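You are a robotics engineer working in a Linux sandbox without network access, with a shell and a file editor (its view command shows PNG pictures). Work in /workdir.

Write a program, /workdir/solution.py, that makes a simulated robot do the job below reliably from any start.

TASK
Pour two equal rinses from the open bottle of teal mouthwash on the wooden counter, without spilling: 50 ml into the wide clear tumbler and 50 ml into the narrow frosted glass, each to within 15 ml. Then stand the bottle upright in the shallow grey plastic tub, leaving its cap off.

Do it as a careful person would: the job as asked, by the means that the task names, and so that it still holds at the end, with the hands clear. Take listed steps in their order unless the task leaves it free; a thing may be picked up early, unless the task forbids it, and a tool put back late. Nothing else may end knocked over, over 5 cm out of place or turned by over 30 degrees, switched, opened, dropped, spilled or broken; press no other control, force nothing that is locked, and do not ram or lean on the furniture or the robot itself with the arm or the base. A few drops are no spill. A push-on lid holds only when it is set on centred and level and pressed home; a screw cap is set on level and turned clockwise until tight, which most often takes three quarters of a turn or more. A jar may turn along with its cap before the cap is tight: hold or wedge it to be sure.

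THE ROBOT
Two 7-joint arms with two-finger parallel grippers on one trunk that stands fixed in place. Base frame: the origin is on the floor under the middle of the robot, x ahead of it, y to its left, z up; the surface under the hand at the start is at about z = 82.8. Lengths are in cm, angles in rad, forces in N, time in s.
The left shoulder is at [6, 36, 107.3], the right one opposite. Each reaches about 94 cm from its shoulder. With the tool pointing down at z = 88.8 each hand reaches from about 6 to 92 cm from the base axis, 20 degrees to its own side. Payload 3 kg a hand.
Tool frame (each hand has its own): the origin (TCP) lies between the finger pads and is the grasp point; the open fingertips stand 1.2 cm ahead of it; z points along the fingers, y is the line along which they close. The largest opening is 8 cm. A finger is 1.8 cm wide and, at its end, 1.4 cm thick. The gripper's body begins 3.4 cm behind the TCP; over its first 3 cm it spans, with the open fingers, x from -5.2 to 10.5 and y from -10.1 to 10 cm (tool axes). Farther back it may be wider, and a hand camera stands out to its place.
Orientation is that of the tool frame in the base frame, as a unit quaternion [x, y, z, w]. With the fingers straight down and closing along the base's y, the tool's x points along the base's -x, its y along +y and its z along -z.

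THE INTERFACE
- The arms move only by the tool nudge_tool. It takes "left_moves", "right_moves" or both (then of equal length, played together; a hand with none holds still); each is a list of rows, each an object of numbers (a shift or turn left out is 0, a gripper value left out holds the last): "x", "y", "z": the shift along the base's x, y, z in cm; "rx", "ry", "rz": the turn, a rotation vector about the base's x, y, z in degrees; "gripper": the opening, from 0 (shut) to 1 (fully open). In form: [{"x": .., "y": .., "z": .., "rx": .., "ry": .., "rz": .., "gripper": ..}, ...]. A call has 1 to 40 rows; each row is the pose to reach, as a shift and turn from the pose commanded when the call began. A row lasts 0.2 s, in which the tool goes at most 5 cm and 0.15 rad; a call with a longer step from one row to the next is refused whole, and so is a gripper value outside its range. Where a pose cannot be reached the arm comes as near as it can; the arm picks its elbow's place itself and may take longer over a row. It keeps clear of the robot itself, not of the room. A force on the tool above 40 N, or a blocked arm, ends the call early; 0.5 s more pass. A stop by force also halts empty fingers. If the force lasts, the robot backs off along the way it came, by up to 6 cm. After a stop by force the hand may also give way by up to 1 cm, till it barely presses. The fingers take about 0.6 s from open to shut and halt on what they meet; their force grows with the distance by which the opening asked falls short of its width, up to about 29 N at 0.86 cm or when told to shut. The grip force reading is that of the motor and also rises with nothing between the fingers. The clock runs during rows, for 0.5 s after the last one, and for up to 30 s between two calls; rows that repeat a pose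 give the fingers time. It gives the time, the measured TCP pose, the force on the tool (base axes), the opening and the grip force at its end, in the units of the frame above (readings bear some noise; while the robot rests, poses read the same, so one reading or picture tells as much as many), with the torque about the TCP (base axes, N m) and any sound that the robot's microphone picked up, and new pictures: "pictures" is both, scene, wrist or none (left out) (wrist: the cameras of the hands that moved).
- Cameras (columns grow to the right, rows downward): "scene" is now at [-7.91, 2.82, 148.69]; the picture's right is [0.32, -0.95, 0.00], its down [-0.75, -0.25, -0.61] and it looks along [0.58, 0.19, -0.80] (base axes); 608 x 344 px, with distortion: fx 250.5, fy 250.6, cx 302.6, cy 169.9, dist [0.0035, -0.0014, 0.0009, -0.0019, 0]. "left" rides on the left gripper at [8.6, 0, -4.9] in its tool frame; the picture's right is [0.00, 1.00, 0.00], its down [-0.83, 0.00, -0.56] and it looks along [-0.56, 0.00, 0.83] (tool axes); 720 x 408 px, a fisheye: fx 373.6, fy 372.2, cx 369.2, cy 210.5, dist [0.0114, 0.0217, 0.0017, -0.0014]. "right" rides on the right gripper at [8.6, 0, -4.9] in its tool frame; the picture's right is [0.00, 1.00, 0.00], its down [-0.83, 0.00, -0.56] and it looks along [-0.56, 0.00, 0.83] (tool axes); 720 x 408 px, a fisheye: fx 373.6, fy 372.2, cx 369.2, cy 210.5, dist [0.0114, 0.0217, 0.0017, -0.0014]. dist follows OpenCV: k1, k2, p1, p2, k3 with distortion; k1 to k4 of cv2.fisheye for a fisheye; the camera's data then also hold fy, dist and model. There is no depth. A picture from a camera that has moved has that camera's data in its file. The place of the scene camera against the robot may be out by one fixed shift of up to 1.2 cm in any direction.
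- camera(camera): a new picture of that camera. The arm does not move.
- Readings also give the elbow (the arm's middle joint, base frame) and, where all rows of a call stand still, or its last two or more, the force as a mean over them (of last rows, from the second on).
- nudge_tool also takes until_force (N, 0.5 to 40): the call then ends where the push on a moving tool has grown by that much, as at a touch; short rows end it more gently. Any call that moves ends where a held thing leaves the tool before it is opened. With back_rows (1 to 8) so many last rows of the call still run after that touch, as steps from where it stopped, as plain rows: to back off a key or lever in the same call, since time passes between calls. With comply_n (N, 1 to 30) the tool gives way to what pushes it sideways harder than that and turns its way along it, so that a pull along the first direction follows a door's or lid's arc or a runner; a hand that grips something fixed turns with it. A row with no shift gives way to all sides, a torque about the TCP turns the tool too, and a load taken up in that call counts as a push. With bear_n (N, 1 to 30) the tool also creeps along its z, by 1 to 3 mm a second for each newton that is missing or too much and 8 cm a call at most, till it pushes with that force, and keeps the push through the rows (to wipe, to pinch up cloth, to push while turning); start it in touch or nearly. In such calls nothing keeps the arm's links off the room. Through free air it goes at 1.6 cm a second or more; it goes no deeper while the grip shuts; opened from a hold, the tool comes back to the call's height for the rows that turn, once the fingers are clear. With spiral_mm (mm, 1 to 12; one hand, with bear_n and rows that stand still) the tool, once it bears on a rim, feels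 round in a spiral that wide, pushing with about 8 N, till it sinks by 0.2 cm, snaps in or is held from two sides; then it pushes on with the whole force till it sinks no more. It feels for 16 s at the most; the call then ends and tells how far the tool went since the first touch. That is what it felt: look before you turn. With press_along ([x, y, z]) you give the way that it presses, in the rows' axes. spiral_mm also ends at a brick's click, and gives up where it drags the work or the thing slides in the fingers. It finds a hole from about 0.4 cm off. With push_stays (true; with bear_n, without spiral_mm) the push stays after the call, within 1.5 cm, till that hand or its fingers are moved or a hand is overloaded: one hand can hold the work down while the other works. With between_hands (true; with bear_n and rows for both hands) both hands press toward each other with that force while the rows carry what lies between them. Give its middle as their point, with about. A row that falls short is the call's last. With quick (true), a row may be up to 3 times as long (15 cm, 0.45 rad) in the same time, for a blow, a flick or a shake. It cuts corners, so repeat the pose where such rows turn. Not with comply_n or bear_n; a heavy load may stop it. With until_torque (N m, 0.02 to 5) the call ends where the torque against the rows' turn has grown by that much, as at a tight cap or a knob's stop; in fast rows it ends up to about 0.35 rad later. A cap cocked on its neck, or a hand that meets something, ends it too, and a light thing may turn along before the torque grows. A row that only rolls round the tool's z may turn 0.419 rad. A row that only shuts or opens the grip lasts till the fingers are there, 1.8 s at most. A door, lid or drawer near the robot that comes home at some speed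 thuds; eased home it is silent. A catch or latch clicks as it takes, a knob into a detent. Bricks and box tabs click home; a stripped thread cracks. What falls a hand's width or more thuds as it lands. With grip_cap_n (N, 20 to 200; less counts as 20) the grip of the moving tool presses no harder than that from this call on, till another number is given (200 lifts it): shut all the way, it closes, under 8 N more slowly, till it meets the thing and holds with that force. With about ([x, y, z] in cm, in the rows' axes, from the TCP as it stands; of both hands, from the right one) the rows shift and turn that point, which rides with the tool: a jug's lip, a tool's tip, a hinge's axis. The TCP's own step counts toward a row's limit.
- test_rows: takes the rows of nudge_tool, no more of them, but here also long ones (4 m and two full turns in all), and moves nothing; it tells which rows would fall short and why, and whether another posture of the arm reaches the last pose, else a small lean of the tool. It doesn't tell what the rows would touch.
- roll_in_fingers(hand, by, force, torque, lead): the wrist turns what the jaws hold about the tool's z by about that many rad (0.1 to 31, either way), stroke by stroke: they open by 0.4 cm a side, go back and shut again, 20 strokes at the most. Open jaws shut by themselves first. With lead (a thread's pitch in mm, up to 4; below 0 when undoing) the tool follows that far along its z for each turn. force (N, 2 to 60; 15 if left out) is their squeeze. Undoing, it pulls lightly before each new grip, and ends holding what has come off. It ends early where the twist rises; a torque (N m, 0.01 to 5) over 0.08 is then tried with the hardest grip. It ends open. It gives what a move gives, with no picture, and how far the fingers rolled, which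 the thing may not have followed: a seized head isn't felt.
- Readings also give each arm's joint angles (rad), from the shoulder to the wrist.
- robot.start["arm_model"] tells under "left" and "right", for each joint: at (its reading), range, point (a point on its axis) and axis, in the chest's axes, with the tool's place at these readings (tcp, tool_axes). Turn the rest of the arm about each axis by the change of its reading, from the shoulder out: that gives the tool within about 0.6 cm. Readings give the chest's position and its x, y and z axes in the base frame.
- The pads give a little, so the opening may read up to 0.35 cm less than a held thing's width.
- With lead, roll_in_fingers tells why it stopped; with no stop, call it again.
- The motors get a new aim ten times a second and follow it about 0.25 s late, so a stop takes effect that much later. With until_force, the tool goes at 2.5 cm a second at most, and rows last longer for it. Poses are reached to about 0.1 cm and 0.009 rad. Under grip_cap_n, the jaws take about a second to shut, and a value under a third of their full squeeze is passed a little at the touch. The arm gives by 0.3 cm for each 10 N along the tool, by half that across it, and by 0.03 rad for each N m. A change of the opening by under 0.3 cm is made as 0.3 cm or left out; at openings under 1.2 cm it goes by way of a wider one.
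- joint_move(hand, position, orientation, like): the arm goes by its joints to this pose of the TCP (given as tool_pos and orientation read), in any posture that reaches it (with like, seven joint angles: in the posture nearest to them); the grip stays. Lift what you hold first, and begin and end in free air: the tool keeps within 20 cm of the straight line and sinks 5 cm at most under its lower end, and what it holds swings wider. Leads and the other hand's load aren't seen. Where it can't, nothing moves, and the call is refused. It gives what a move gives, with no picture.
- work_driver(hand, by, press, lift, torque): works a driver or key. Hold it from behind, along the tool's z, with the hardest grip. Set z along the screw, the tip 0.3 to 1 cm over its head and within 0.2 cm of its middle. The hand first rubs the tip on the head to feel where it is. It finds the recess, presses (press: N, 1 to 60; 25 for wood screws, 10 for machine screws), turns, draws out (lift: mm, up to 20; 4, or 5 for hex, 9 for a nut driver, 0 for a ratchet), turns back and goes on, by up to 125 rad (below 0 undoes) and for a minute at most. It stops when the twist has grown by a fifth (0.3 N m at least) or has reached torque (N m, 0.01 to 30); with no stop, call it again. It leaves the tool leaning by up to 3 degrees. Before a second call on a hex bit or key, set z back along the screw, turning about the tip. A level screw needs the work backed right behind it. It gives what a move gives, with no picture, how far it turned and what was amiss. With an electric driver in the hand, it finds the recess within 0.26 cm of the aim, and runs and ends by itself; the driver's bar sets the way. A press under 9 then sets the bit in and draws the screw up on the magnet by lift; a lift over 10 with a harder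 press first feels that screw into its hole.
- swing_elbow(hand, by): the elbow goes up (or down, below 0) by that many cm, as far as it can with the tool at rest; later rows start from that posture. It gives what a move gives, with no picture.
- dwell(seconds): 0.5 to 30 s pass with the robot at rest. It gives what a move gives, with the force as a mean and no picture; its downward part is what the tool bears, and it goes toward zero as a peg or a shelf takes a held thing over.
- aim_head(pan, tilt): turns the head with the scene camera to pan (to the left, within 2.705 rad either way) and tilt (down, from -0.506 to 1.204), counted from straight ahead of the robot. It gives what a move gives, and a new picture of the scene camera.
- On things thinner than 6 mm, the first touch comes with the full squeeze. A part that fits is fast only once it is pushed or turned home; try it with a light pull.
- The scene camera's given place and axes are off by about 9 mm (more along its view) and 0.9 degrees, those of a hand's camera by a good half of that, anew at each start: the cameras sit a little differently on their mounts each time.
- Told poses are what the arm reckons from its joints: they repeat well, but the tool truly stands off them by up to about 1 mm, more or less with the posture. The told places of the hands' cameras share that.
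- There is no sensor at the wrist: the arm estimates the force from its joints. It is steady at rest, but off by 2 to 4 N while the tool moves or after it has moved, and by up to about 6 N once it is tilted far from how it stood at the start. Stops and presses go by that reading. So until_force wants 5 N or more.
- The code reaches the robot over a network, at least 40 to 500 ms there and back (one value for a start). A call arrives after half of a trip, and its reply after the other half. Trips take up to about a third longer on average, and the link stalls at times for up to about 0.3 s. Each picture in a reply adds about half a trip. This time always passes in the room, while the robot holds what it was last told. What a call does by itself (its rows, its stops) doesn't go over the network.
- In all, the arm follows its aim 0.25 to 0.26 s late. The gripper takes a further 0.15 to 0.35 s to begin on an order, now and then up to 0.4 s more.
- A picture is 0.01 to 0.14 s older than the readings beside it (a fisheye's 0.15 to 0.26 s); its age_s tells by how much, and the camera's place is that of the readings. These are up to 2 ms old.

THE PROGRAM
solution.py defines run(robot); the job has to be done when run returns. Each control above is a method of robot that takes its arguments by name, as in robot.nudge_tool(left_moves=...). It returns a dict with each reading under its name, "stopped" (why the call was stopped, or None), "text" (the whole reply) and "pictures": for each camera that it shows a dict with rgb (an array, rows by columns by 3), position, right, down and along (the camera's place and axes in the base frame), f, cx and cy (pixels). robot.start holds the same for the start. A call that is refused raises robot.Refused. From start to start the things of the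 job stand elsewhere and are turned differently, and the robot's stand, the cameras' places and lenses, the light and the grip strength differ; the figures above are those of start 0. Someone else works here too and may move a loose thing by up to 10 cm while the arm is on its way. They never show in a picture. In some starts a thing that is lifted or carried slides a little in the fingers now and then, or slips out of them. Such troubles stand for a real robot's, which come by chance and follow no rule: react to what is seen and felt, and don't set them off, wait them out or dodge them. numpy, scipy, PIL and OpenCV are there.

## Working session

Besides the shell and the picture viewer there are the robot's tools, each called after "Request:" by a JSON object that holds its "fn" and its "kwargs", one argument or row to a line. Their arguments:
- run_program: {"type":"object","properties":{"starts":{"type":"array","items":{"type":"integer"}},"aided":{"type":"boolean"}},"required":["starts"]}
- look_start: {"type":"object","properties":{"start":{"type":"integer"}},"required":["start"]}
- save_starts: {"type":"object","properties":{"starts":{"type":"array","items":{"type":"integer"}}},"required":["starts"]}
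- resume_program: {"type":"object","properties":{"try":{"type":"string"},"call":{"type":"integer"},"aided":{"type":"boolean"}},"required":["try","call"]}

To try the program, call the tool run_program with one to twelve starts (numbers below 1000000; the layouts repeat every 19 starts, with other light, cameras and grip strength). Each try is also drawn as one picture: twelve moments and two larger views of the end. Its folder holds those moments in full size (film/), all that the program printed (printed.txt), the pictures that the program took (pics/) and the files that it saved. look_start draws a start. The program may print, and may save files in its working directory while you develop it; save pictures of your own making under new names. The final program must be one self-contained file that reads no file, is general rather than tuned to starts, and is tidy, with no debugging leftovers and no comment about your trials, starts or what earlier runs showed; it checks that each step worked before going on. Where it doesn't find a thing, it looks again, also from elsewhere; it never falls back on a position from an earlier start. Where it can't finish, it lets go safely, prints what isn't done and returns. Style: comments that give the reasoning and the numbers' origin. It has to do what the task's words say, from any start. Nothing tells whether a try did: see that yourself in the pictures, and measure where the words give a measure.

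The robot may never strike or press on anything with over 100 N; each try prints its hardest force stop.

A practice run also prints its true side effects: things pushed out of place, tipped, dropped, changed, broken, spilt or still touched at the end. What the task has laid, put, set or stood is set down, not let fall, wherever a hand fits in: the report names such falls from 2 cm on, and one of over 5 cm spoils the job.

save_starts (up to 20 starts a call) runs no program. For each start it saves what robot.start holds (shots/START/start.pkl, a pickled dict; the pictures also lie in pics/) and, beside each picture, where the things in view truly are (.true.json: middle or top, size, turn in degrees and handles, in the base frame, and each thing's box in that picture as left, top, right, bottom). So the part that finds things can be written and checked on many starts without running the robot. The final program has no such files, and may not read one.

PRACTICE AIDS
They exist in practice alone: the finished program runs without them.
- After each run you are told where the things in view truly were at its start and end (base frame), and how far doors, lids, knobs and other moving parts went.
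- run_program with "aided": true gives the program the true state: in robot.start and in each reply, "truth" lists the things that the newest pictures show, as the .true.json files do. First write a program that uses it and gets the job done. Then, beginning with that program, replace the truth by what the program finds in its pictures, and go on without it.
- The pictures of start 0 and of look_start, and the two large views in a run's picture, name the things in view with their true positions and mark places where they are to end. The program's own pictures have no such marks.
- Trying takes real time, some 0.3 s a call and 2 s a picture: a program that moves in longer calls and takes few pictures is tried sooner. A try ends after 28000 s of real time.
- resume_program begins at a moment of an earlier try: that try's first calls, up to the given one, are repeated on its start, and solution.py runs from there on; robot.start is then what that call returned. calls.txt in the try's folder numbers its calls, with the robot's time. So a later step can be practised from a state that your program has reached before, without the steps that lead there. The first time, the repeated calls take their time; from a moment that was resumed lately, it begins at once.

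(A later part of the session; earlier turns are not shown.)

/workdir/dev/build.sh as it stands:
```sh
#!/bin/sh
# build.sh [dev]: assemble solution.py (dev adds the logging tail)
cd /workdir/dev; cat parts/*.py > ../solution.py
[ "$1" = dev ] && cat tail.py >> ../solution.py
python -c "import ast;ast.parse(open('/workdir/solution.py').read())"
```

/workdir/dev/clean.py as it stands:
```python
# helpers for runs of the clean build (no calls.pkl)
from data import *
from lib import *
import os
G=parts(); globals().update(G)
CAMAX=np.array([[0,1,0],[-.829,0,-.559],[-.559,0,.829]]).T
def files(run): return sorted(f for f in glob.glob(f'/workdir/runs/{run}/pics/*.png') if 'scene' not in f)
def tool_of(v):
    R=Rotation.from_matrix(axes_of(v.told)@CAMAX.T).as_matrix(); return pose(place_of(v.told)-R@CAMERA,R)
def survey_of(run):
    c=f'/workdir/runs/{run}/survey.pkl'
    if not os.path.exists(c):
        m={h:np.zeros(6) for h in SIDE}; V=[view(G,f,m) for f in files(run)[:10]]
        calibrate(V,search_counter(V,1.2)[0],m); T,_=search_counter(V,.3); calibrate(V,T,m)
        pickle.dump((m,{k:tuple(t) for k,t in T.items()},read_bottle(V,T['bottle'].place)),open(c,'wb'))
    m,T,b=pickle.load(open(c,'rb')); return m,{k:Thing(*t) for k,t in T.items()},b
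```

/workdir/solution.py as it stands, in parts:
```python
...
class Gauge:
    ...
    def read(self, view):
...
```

Request:
{"fn": "run_program", "kwargs": {
  "starts": [3811,4,7,32,5,3,8,2,34,36,37,3810],
  "aided": true
}}

```text
start 3811: the program ran to its end; ended at 187 s after 94 calls; force stops 0; side effects: none; picture: runs/021_start3811/film.png
truly, at the start (base frame, cm): mouthwash bottle middle [51.3, 3.4, 90.1], turned 153.0 degrees; rinsing cup middle [64.1, 18.2, 87.4], turned 64.0 degrees; toothbrush glass middle [46.5, 13.0, 88.1], turned -58.0 degrees; drip tub middle [67.9, -3.0, 84.2], turned -165.0 degrees; soap dispenser pump middle [83.8, 17.0, 98.8], slid to -0.0 (shut 0.0, open 1.4); ultraviolet box start button middle [71.3, 29.0, 86.1], slid to -0.0 (shut 0.0, open 0.3); ultraviolet box lid middle [78.4, 37.0, 88.5], turned to -0.0 degrees (shut 0.0, open 100.0); ultraviolet box middle [76.6, 37.0, 85.3], turned -90.0 degrees; cleaning sponge middle [75.0, 14.0, 84.3]; soap dispenser middle [85.0, 17.0, 89.5], turned -90.0 degrees
truly, at the end (base frame, cm): mouthwash bottle middle [67.9, -2.9, 90.5], turned -80.0 degrees; rinsing cup middle [64.1, 18.2, 87.4], turned 64.0 degrees; toothbrush glass middle [46.5, 13.0, 88.1], turned -58.0 degrees; drip tub middle [67.9, -3.0, 84.2], turned -165.0 degrees
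truly, parts that move: soap dispenser pump slides from 0 (shut) to 14 (open) mm: -0 at the start, -0 to -0 on the way, -0 at the end; ultraviolet box start button slides from 0 (shut) to 3 (open) mm: -0 at the start, -0 to -0 on the way, -0 at the end; ultraviolet box lid turns from 0 (shut) to 100 (open) degrees: -0 at the start, -0 to -0 on the way, -0 at the end; top vanity drawer slides from 0 (shut) to 350 (open) mm: 0 at the start, 0 to 0 on the way, 0 at the end; battery tester test button slides from 0 (shut) to 3 (open) mm: -0 at the start, -0 to -0 on the way, -0 at the end; top right bench drawer slides from 0 (shut) to 380 (open) mm: 0 at the start, 0 to 0 on the way, 0 at the end; middle vanity drawer slides from 0 (shut) to 350 (open) mm: 0 at the start, 0 to 0 on the way, 0 at the end
todo [] {'tumbler': 45, 'glass': 48} filled 201 t 186.4

start 4: the program ran to its end; ended at 180 s after 95 calls; force stops 0; side effects: none; picture: runs/021_start4/film.png
truly, at the start (base frame, cm): mouthwash bottle middle [59.2, -0.6, 90.1], turned -110.0 degrees; rinsing cup middle [75.9, 0.6, 87.4], turned -21.0 degrees; toothbrush glass middle [44.5, 2.9, 88.1], turned -83.0 degrees; drip tub middle [69.1, -18.7, 84.2], turned -172.0 degrees; soap dispenser pump middle [83.8, 17.0, 98.8], slid to -0.0 (shut 0.0, open 1.4)
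truly, at the end (base frame, cm): mouthwash bottle middle [69.4, -18.8, 90.5], turned 92.0 degrees; rinsing cup middle [75.9, 0.6, 87.4], turned -21.0 degrees; toothbrush glass middle [44.5, 2.9, 88.1], turned -83.0 degrees; drip tub middle [69.1, -18.7, 84.2], turned -172.0 degrees
truly, parts that move: soap dispenser pump slides from 0 (shut) to 14 (open) mm: -0 at the start, -0 to -0 on the way, -0 at the end; ultraviolet box start button slides from 0 (shut) to 3 (open) mm: -0 at the start, -0 to -0 on the way, -0 at the end; ultraviolet box lid turns from 0 (shut) to 100 (open) degrees: -0 at the start, -0 to -0 on the way, -0 at the end; top vanity drawer slides from 0 (shut) to 350 (open) mm: 0 at the start, 0 to 0 on the way, 0 at the end; middle vanity drawer slides from 0 (shut) to 350 (open) mm: 0 at the start, 0 to 0 on the way, 0 at the end; basin tap lever turns from 0 (shut) to 26 (open) degrees: -0 at the start, -0 to -0 on the way, -0 at the end
todo [] {'tumbler': 50, 'glass': 48} filled 190 t 180.1

start 7: the program ran to its end; ended at 187 s after 95 calls; force stops 0; side effects: none; picture: runs/021_start7/film.png
truly, at the start (base frame, cm): mouthwash bottle middle [51.6, 7.2, 90.1], turned -173.0 degrees; rinsing cup middle [50.6, 20.2, 87.4], turned -90.0 degrees; toothbrush glass middle [65.3, 10.6, 88.1], turned 163.0 degrees; drip tub middle [63.7, -18.4, 84.2], turned 21.0 degrees; soap dispenser pump middle [88.8, 27.0, 98.8], slid to -0.0 (shut 0.0, open 1.4); ultraviolet box start button middle [76.3, 39.0, 86.1], slid to -0.0 (shut 0.0, open 0.3); ultraviolet box lid middle [83.4, 47.0, 88.5], turned to -0.0 degrees (shut 0.0, open 100.0); cleaning sponge middle [80.0, 24.0, 84.3]; ultraviolet box middle [81.6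, 47.0, 85.3], turned -90.0 degrees; soap dispenser middle [90.0, 27.0, 89.5], turned -90.0 degrees; roll-on deodorant middle [103.0, -25.9, 125.5], turned -98.0 degrees
truly, at the end (base frame, cm): mouthwash bottle middle [63.5, -18.2, 90.5], turned 106.0 degrees; rinsing cup middle [50.6, 20.2, 87.4], turned -90.0 degrees; toothbrush glass middle [65.3, 10.6, 88.1], turned 163.0 degrees; drip tub middle [63.7, -18.4, 84.2], turned 21.0 degrees
truly, parts that move: soap dispenser pump slides from 0 (shut) to 14 (open) mm: -0 at the start, -0 to -0 on the way, -0 at the end; ultraviolet box start button slides from 0 (shut) to 3 (open) mm: -0 at the start, -0 to -0 on the way, -0 at the end; ultraviolet box lid turns from 0 (shut) to 100 (open) degrees: -0 at the start, -0 to -0 on the way, -0 at the end; top vanity drawer slides from 0 (shut) to 350 (open) mm: 0 at the start, 0 to 0 on the way, 0 at the end
todo [] {'tumbler': 53, 'glass': 48} filled 192 t 186.6

start 32: the program ran to its end; ended at 165 s after 91 calls; force stops 0; side effects: none; picture: runs/021_start32/film.png
truly, at the start (base frame, cm): mouthwash bottle middle [51.2, -16.7, 90.1], turned -1.0 degrees; rinsing cup middle [59.0, 12.2, 87.4], turned 89.0 degrees; toothbrush glass middle [59.8, 3.2, 88.1], turned 5.0 degrees; drip tub middle [72.6, -14.9, 84.2], turned -133.0 degrees; soap dispenser pump middle [83.8, 27.0, 98.8], slid to -0.0 (shut 0.0, open 1.4); cleaning sponge middle [75.0, 24.0, 84.3]; ultraviolet box start button middle [71.3, 39.0, 86.1], slid to -0.0 (shut 0.0, open 0.3); soap dispenser middle [85.0, 27.0, 89.5], turned -90.0 degrees; ultraviolet box lid middle [78.4, 47.0, 88.5], turned to -0.0 degrees (shut 0.0, open 100.0)
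truly, at the end (base frame, cm): mouthwash bottle middle [72.9, -15.0, 90.5], turned 139.0 degrees; rinsing cup middle [59.0, 12.2, 87.4], turned 89.0 degrees; toothbrush glass middle [59.8, 3.2, 88.1], turned 5.0 degrees; drip tub middle [72.6, -14.9, 84.2], turned -133.0 degrees
truly, parts that move: soap dispenser pump slides from 0 (shut) to 14 (open) mm: -0 at the start, -0 to -0 on the way, -0 at the end; ultraviolet box start button slides from 0 (shut) to 3 (open) mm: -0 at the start, -0 to -0 on the way, -0 at the end; ultraviolet box lid turns from 0 (shut) to 100 (open) degrees: -0 at the start, -0 to -0 on the way, -0 at the end; top vanity drawer slides from 0 (shut) to 350 (open) mm: 0 at the start, 0 to 0 on the way, 0 at the end; battery tester test button slides from 0 (shut) to 3 (open) mm: -0 at the start, -0 to -0 on the way, -0 at the end
todo [] {'tumbler': 44, 'glass': 47} filled 192 t 164.5

start 5: the program ran to its end; ended at 167 s after 100 calls; force stops 0; side effects: none; picture: runs/021_start5/film.png
truly, at the start (base frame, cm): mouthwash bottle middle [64.7, -32.6, 90.1], turned 13.0 degrees; rinsing cup middle [56.8, 1.0, 87.4], turned 118.0 degrees; toothbrush glass middle [55.2, -9.2, 88.1], turned 25.0 degrees; drip tub middle [59.4, -18.0, 84.2], turned 89.0 degrees; soap dispenser pump middle [88.8, 17.0, 98.8], slid to -0.0 (shut 0.0, open 1.4); cleaning sponge middle [80.0, 14.0, 84.3]; ultraviolet box start button middle [76.3, 29.0, 86.1], slid to -0.0 (shut 0.0, open 0.3)
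truly, at the end (base frame, cm): mouthwash bottle middle [59.2, -18.0, 90.5], turned -1.0 degrees; rinsing cup middle [56.8, 1.0, 87.4], turned 118.0 degrees; toothbrush glass middle [55.2, -9.2, 88.1], turned 25.0 degrees; drip tub middle [59.4, -18.0, 84.2], turned 89.0 degrees
truly, parts that move: soap dispenser pump slides from 0 (shut) to 14 (open) mm: -0 at the start, -0 to -0 on the way, -0 at the end; ultraviolet box start button slides from 0 (shut) to 3 (open) mm: -0 at the start, -0 to -0 on the way, -0 at the end; ultraviolet box lid turns from 0 (shut) to 100 (open) degrees: -0 at the start, -0 to -0 on the way, -0 at the end; top vanity drawer slides from 0 (shut) to 350 (open) mm: 0 at the start, 0 to 0 on the way, 0 at the end; basin tap lever turns from 0 (shut) to 26 (open) degrees: -0 at the start, -0 to -0 on the way, -0 at the end; battery tester test button slides from 0 (shut) to 3 (open) mm: -0 at the start, -0 to -0 on the way, -0 at the end
todo [] {'tumbler': 50, 'glass': 47} filled 182 t 166.5

start 3: the program ran to its end; ended at 165 s after 93 calls; force stops 0; side effects: none; picture: runs/021_start3/film.png
truly, at the start (base frame, cm): mouthwash bottle middle [68.5, -15.1, 90.1], turned -110.0 degrees; rinsing cup middle [62.3, 0.2, 87.4], turned 103.0 degrees; toothbrush glass middle [49.8, -8.0, 88.1], turned -30.0 degrees; drip tub middle [90.1, -13.3, 84.2], turned 89.0 degrees; soap dispenser pump middle [88.8, 22.0, 98.8], slid to -0.0 (shut 0.0, open 1.4)
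truly, at the end (base frame, cm): mouthwash bottle middle [90.3, -13.1, 90.5], turned 174.0 degrees; rinsing cup middle [62.3, 0.2, 87.4], turned 103.0 degrees; toothbrush glass middle [49.8, -8.0, 88.1], turned -30.0 degrees; drip tub middle [90.1, -13.3, 84.2], turned 89.0 degrees
truly, parts that move: soap dispenser pump slides from 0 (shut) to 14 (open) mm: -0 at the start, -0 to -0 on the way, -0 at the end; ultraviolet box start button slides from 0 (shut) to 3 (open) mm: -0 at the start, -0 to -0 on the way, -0 at the end; ultraviolet box lid turns from 0 (shut) to 100 (open) degrees: -0 at the start, -0 to -0 on the way, -0 at the end; top vanity drawer slides from 0 (shut) to 350 (open) mm: 0 at the start, 0 to 0 on the way, 0 at the end; battery charger power switch turns from 0 (shut) to 12 (open) degrees: -0 at the start, -0 to -0 on the way, -0 at the end
todo [] {'tumbler': 46, 'glass': 43} filled 195 t 165.2

start 8: the program ran to its end; ended at 194 s after 113 calls; force stops 0; side effects: none; picture: runs/021_start8/film.png
truly, at the start (base frame, cm): mouthwash bottle middle [77.3, -32.3, 90.1], turned -66.0 degrees; rinsing cup middle [57.0, -9.0, 87.4], turned 145.0 degrees; toothbrush glass middle [53.3, 17.6, 88.1], turned 179.0 degrees; drip tub middle [60.6, -27.1, 84.2], turned -98.0 degrees; soap dispenser pump middle [88.8, 17.0, 98.8], slid to -0.0 (shut 0.0, open 1.4); ultraviolet box start button middle [76.3, 29.0, 86.1], slid to -0.0 (shut 0.0, open 0.3); cleaning sponge middle [80.0, 14.0, 84.3]; soap dispenser middle [90.0, 17.0, 89.5], turned -90.0 degrees
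truly, at the end (base frame, cm): mouthwash bottle middle [58.0, -26.7, 90.5], turned 171.0 degrees; rinsing cup middle [57.0, -9.0, 87.4], turned 145.0 degrees; toothbrush glass middle [53.3, 17.6, 88.1], turned 179.0 degrees; drip tub middle [60.6, -27.1, 84.2], turned -97.0 degrees
truly, parts that move: soap dispenser pump slides from 0 (shut) to 14 (open) mm: -0 at the start, -0 to -0 on the way, -0 at the end; ultraviolet box start button slides from 0 (shut) to 3 (open) mm: -0 at the start, -0 to -0 on the way, -0 at the end; ultraviolet box lid turns from 0 (shut) to 100 (open) degrees: -0 at the start, -0 to -0 on the way, -0 at the end; top vanity drawer slides from 0 (shut) to 350 (open) mm: 0 at the start, 0 to 0 on the way, 0 at the end; basin tap lever turns from 0 (shut) to 26 (open) degrees: -0 at the start, -0 to -0 on the way, -0 at the end; battery tester test button slides from 0 (shut) to 3 (open) mm: -0 at the start, -0 to -0 on the way, -0 at the end; top right bench drawer slides from 0 (shut) to 380 (open) mm: 0 at the start, 0 to 0 on the way, 0 at the end
todo [] {'tumbler': 53, 'glass': 50} filled 193 t 193.9

start 2: the program ran to its end; ended at 213 s after 131 calls; force stops 0; side effects: none; picture: runs/021_start2/film.png
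truly, at the start (base frame, cm): mouthwash bottle middle [79.9, -16.7, 90.1], turned 21.0 degrees; rinsing cup middle [55.3, 25.6, 87.4], turned 172.0 degrees; toothbrush glass middle [76.4, 22.5, 88.1], turned -135.0 degrees; drip tub middle [71.0, 11.9, 84.2], turned -77.0 degrees; ultraviolet box start button middle [81.3, 39.0, 86.1], slid to -0.0 (shut 0.0, open 0.3)
truly, at the end (base frame, cm): mouthwash bottle middle [71.3, 11.7, 90.5], turned -162.0 degrees; rinsing cup middle [55.3, 25.6, 87.4], turned 172.0 degrees; toothbrush glass middle [76.4, 22.5, 88.1], turned -135.0 degrees; drip tub middle [71.0, 11.9, 84.2], turned -77.0 degrees
truly, parts that move: ultraviolet box start button slides from 0 (shut) to 3 (open) mm: -0 at the start, -0 to -0 on the way, -0 at the end; soap dispenser pump slides from 0 (shut) to 14 (open) mm: -0 at the start, -0 to -0 on the way, -0 at the end; top vanity drawer slides from 0 (shut) to 350 (open) mm: 0 at the start, 0 to 0 on the way, 0 at the end; basin tap lever turns from 0 (shut) to 26 (open) degrees: -0 at the start, -0 to -0 on the way, -0 at the end; ultraviolet box lid turns from 0 (shut) to 100 (open) degrees: -0 at the start, -0 to -0 on the way, -0 at the end; middle vanity drawer slides from 0 (shut) to 350 (open) mm: 0 at the start, 0 to 0 on the way, 0 at the end
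todo [] {'tumbler': 44, 'glass': 50} filled 190 t 213.1

start 34: the program ran to its end; ended at 171 s after 93 calls; force stops 0; side effects: none; picture: runs/021_start34/film.png
truly, at the start (base frame, cm): mouthwash bottle middle [53.6, -29.4, 90.1], turned -179.0 degrees; rinsing cup middle [51.2, 4.0, 87.4], turned -50.0 degrees; toothbrush glass middle [61.1, 17.7, 88.1], turned -129.0 degrees; drip tub middle [75.0, -0.1, 84.2], turned 71.0 degrees; ultraviolet box start button middle [76.3, 29.0, 86.1], slid to -0.0 (shut 0.0, open 0.3); soap dispenser pump middle [88.8, 17.0, 98.8], slid to -0.0 (shut 0.0, open 1.4); ultraviolet box lid middle [83.4, 37.0, 88.5], turned to -0.0 degrees (shut 0.0, open 100.0); cleaning sponge middle [80.0, 14.0, 84.3]; ultraviolet box middle [81.6, 37.0, 85.3], turned -90.0 degrees; soap dispenser middle [90.0, 17.0, 89.5], turned -90.0 degrees
truly, at the end (base frame, cm): mouthwash bottle middle [74.9, 0.0, 90.5], turned -20.0 degrees; rinsing cup middle [51.2, 4.0, 87.4], turned -50.0 degrees; toothbrush glass middle [61.1, 17.7, 88.1], turned -129.0 degrees; drip tub middle [75.0, -0.1, 84.2], turned 71.0 degrees
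truly, parts that move: ultraviolet box start button slides from 0 (shut) to 3 (open) mm: -0 at the start, -0 to -0 on the way, -0 at the end; soap dispenser pump slides from 0 (shut) to 14 (open) mm: -0 at the start, -0 to -0 on the way, -0 at the end; ultraviolet box lid turns from 0 (shut) to 100 (open) degrees: -0 at the start, -0 to -0 on the way, -0 at the end; top vanity drawer slides from 0 (shut) to 350 (open) mm: 0 at the start, 0 to 0 on the way, 0 at the end; battery tester test button slides from 0 (shut) to 3 (open) mm: -0 at the start, -0 to -0 on the way, -0 at the end; top right bench drawer slides from 0 (shut) to 380 (open) mm: 0 at the start, 0 to 0 on the way, 0 at the end; middle vanity drawer slides from 0 (shut) to 350 (open) mm: 0 at the start, 0 to 0 on the way, 0 at the end
todo [] {'tumbler': 46, 'glass': 49} filled 188 t 170.8

start 36: the program ran to its end; ended at 253 s after 133 calls; force stops 0; side effects: none; picture: runs/021_start36/film.png
truly, at the start (base frame, cm): mouthwash bottle middle [67.9, -3.4, 90.1], turned -120.0 degrees; rinsing cup middle [56.8, -0.3, 87.4], turned 54.0 degrees; toothbrush glass middle [58.0, -13.0, 88.1], turned 57.0 degrees; drip tub middle [82.7, 3.0, 84.2], turned 94.0 degrees
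truly, at the end (base frame, cm): mouthwash bottle middle [82.8, 2.8, 90.5], turned 11.0 degrees; rinsing cup middle [56.8, -0.3, 87.4], turned 54.0 degrees; toothbrush glass middle [58.0, -13.0, 88.1], turned 57.0 degrees; drip tub middle [82.7, 3.0, 84.2], turned 94.0 degrees
truly, parts that move: soap dispenser pump slides from 0 (shut) to 14 (open) mm: -0 at the start, -0 to -0 on the way, -0 at the end; ultraviolet box start button slides from 0 (shut) to 3 (open) mm: -0 at the start, -0 to -0 on the way, -0 at the end; ultraviolet box lid turns from 0 (shut) to 100 (open) degrees: -0 at the start, -0 to -0 on the way, -0 at the end; top vanity drawer slides from 0 (shut) to 350 (open) mm: 0 at the start, 0 to 0 on the way, 0 at the end; middle vanity drawer slides from 0 (shut) to 350 (open) mm: 0 at the start, 0 to 0 on the way, 0 at the end; battery tester test button slides from 0 (shut) to 3 (open) mm: -0 at the start, -0 to -0 on the way, -0 at the end; top right bench drawer slides from 0 (shut) to 380 (open) mm: 0 at the start, 0 to 0 on the way, 0 at the end; basin tap lever turns from 0 (shut) to 26 (open) degrees: -0 at the start, -0 to -0 on the way, -0 at the end
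todo [] {'tumbler': 44, 'glass': 49} filled 193 t 252.3

start 37: the program ran to its end; ended at 190 s after 105 calls; force stops 0; side effects: none; picture: runs/021_start37/film.png
truly, at the start (base frame, cm): mouthwash bottle middle [49.1, -35.2, 90.1], turned 83.0 degrees; rinsing cup middle [66.1, -5.3, 87.4], turned 5.0 degrees; toothbrush glass middle [53.1, -7.0, 88.1], turned -52.0 degrees; drip tub middle [79.5, -20.1, 84.2], turned 13.0 degrees; soap dispenser pump middle [88.8, 17.0, 98.8], slid to -0.0 (shut 0.0, open 1.4); cleaning sponge middle [80.0, 14.0, 84.3]; ultraviolet box start button middle [76.3, 29.0, 86.1], slid to -0.0 (shut 0.0, open 0.3); soap dispenser middle [90.0, 17.0, 89.5], turned -90.0 degrees
truly, at the end (base frame, cm): mouthwash bottle middle [79.7, -19.9, 90.5], turned 112.0 degrees; rinsing cup middle [66.1, -5.3, 87.4], turned 5.0 degrees; toothbrush glass middle [53.1, -7.0, 88.1], turned -52.0 degrees; drip tub middle [79.5, -20.1, 84.2], turned 13.0 degrees
truly, parts that move: soap dispenser pump slides from 0 (shut) to 14 (open) mm: -0 at the start, -0 to -0 on the way, -0 at the end; ultraviolet box start button slides from 0 (shut) to 3 (open) mm: -0 at the start, -0 to -0 on the way, -0 at the end; ultraviolet box lid turns from 0 (shut) to 100 (open) degrees: -0 at the start, -0 to -0 on the way, -0 at the end; top vanity drawer slides from 0 (shut) to 350 (open) mm: 0 at the start, 0 to 0 on the way, 0 at the end; battery tester test button slides from 0 (shut) to 3 (open) mm: -0 at the start, -0 to -0 on the way, -0 at the end
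todo [] {'tumbler': 46, 'glass': 48} filled 188 t 189.9

start 3810: the program ran to its end; ended at 264 s after 196 calls; force stops 0; side effects: none; picture: runs/021_start3810/film.png
truly, at the start (base frame, cm): mouthwash bottle middle [57.7, -6.4, 90.1], turned 153.0 degrees; rinsing cup middle [63.9, 14.0, 87.4], turned 128.0 degrees; toothbrush glass middle [75.5, 12.0, 88.1], turned 115.0 degrees; drip tub middle [76.3, -16.0, 84.2], turned 160.0 degrees
truly, at the end (base frame, cm): mouthwash bottle middle [75.7, -16.6, 90.5], turned -112.0 degrees; rinsing cup middle [63.9, 14.0, 87.4], turned 128.0 degrees; toothbrush glass middle [75.5, 12.0, 88.1], turned 115.0 degrees; drip tub middle [76.3, -16.0, 84.2], turned 160.0 degrees
truly, parts that move: soap dispenser pump slides from 0 (shut) to 14 (open) mm: -0 at the start, -0 to -0 on the way, -0 at the end; ultraviolet box start button slides from 0 (shut) to 3 (open) mm: -0 at the start, -0 to -0 on the way, -0 at the end; top vanity drawer slides from 0 (shut) to 350 (open) mm: 0 at the start, 0 to 0 on the way, 0 at the end; ultraviolet box lid turns from 0 (shut) to 100 (open) degrees: -0 at the start, -0 to -0 on the way, -0 at the end; battery tester test button slides from 0 (shut) to 3 (open) mm: -0 at the start, -0 to -0 on the way, -0 at the end; battery charger power switch turns from 0 (shut) to 12 (open) degrees: -0 at the start, -0 to -0 on the way, -0 at the end; top right bench drawer slides from 0 (shut) to 380 (open) mm: 0 at the start, 0 to 0 on the way, 0 at the end; middle vanity drawer slides from 0 (shut) to 350 (open) mm: 0 at the start, 0 to 0 on the way, 0 at the end
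todo [] {'tumbler': 51, 'glass': 48} filled 199 t 263.7
```

```bash
cd /workdir/dev; python t65.py 021 3811 4 7 32 5 3 8 2 34 36 37 3810 2>&1 | tail -3
```

```text
(no output)
```

View /tmp/m.png

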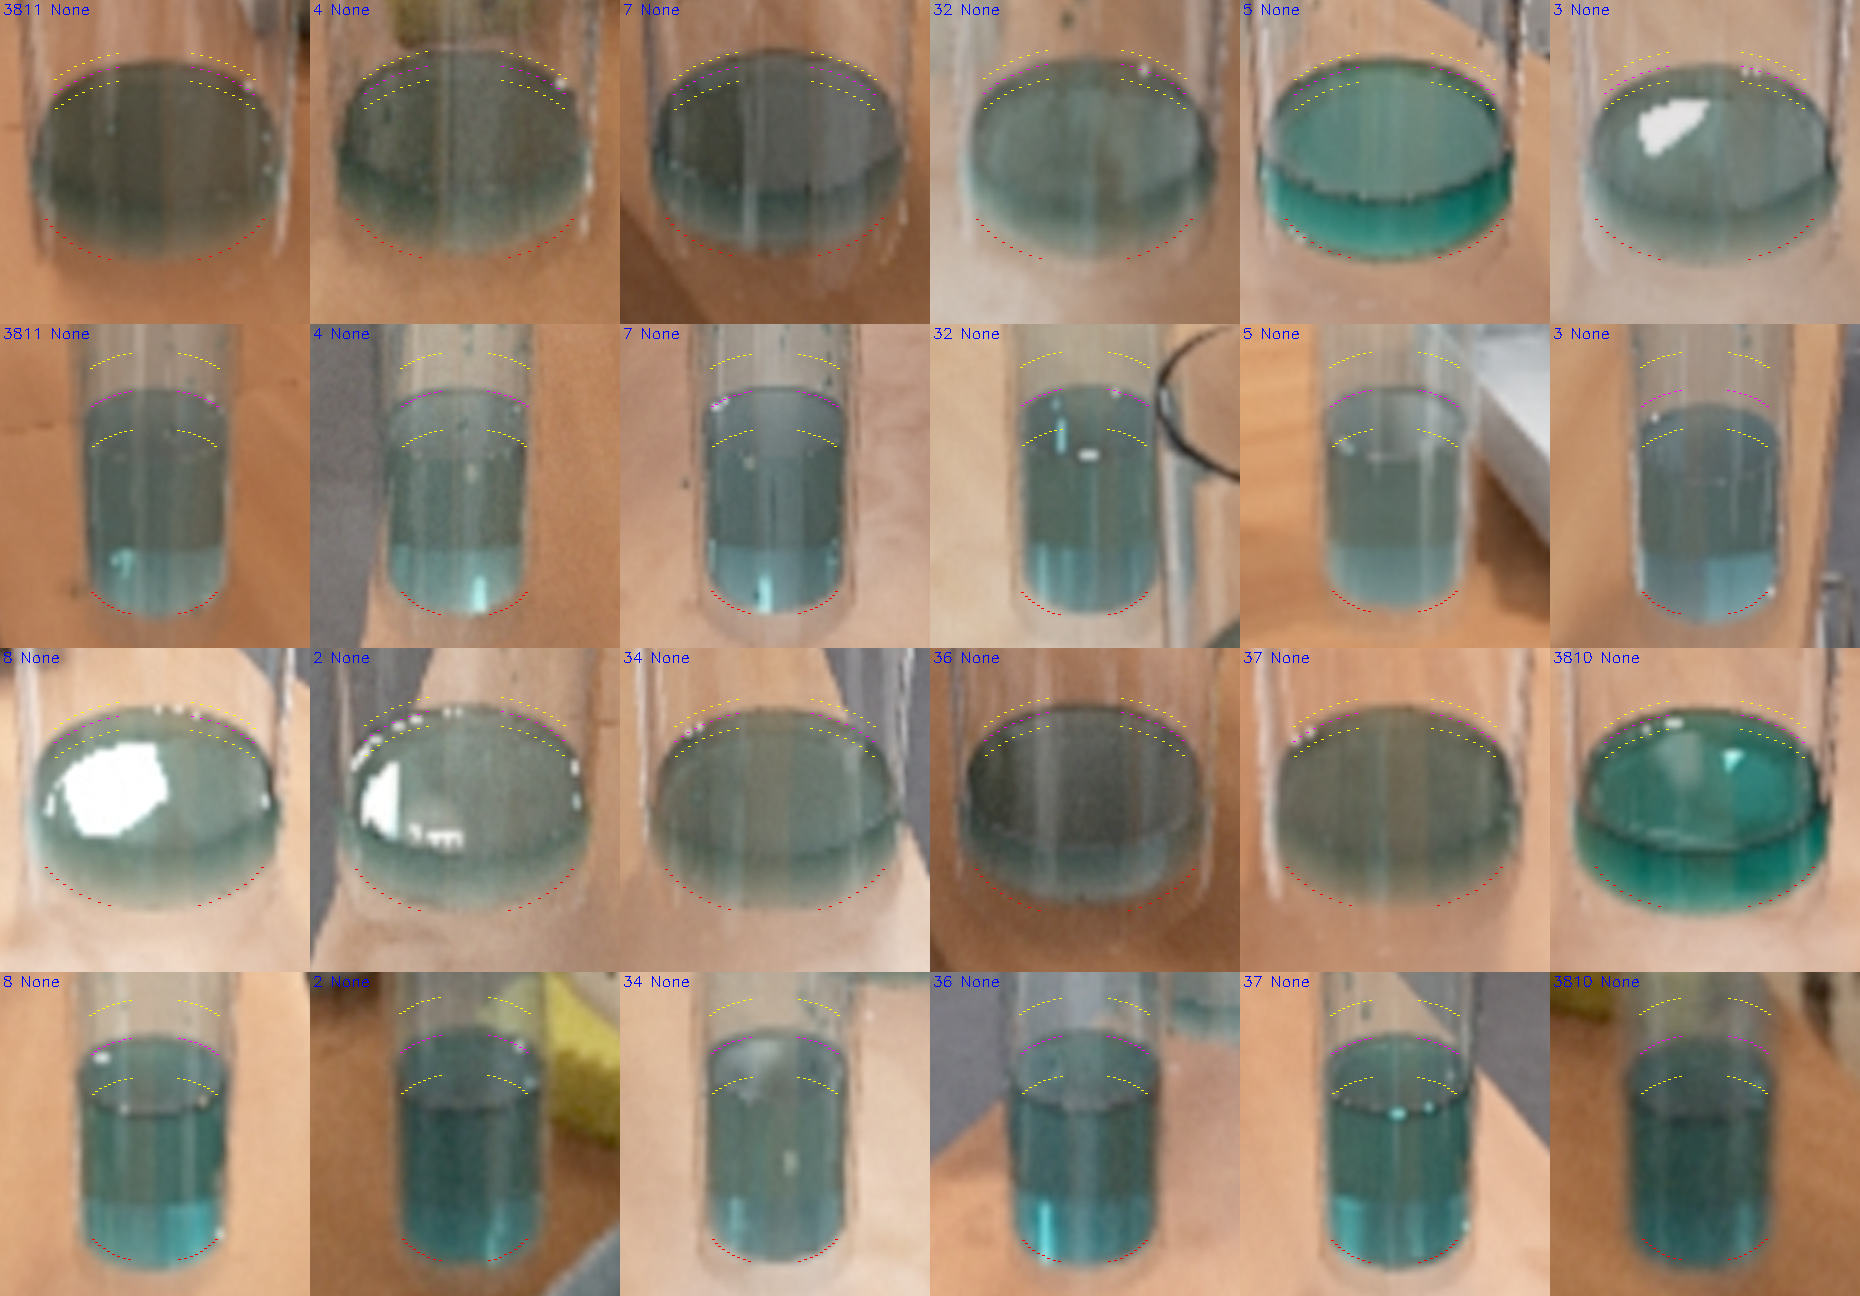

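```bash
cd /workdir/dev; ./build.sh; grep -n "dev tail\|pickle\|truth\|open(" /workdir/solution.py; wc -l /workdir/solution.py; cp /workdir/solution.py solution_022.py; python -c "import ast;ast.parse(open('/workdir/solution.py').read())"; free -m; df -h /workdir | tail -1; ls /workdir
```

```text
1509 /workdir/solution.py
               total        used        free      shared  buff/cache   available
Mem:            3984         369        3631          13         216        3615
Swap:              0           0           0
/dev/vda        252G  5.6G   76G   7% /
dev
pics
runs
shots
solution.py
start0
```

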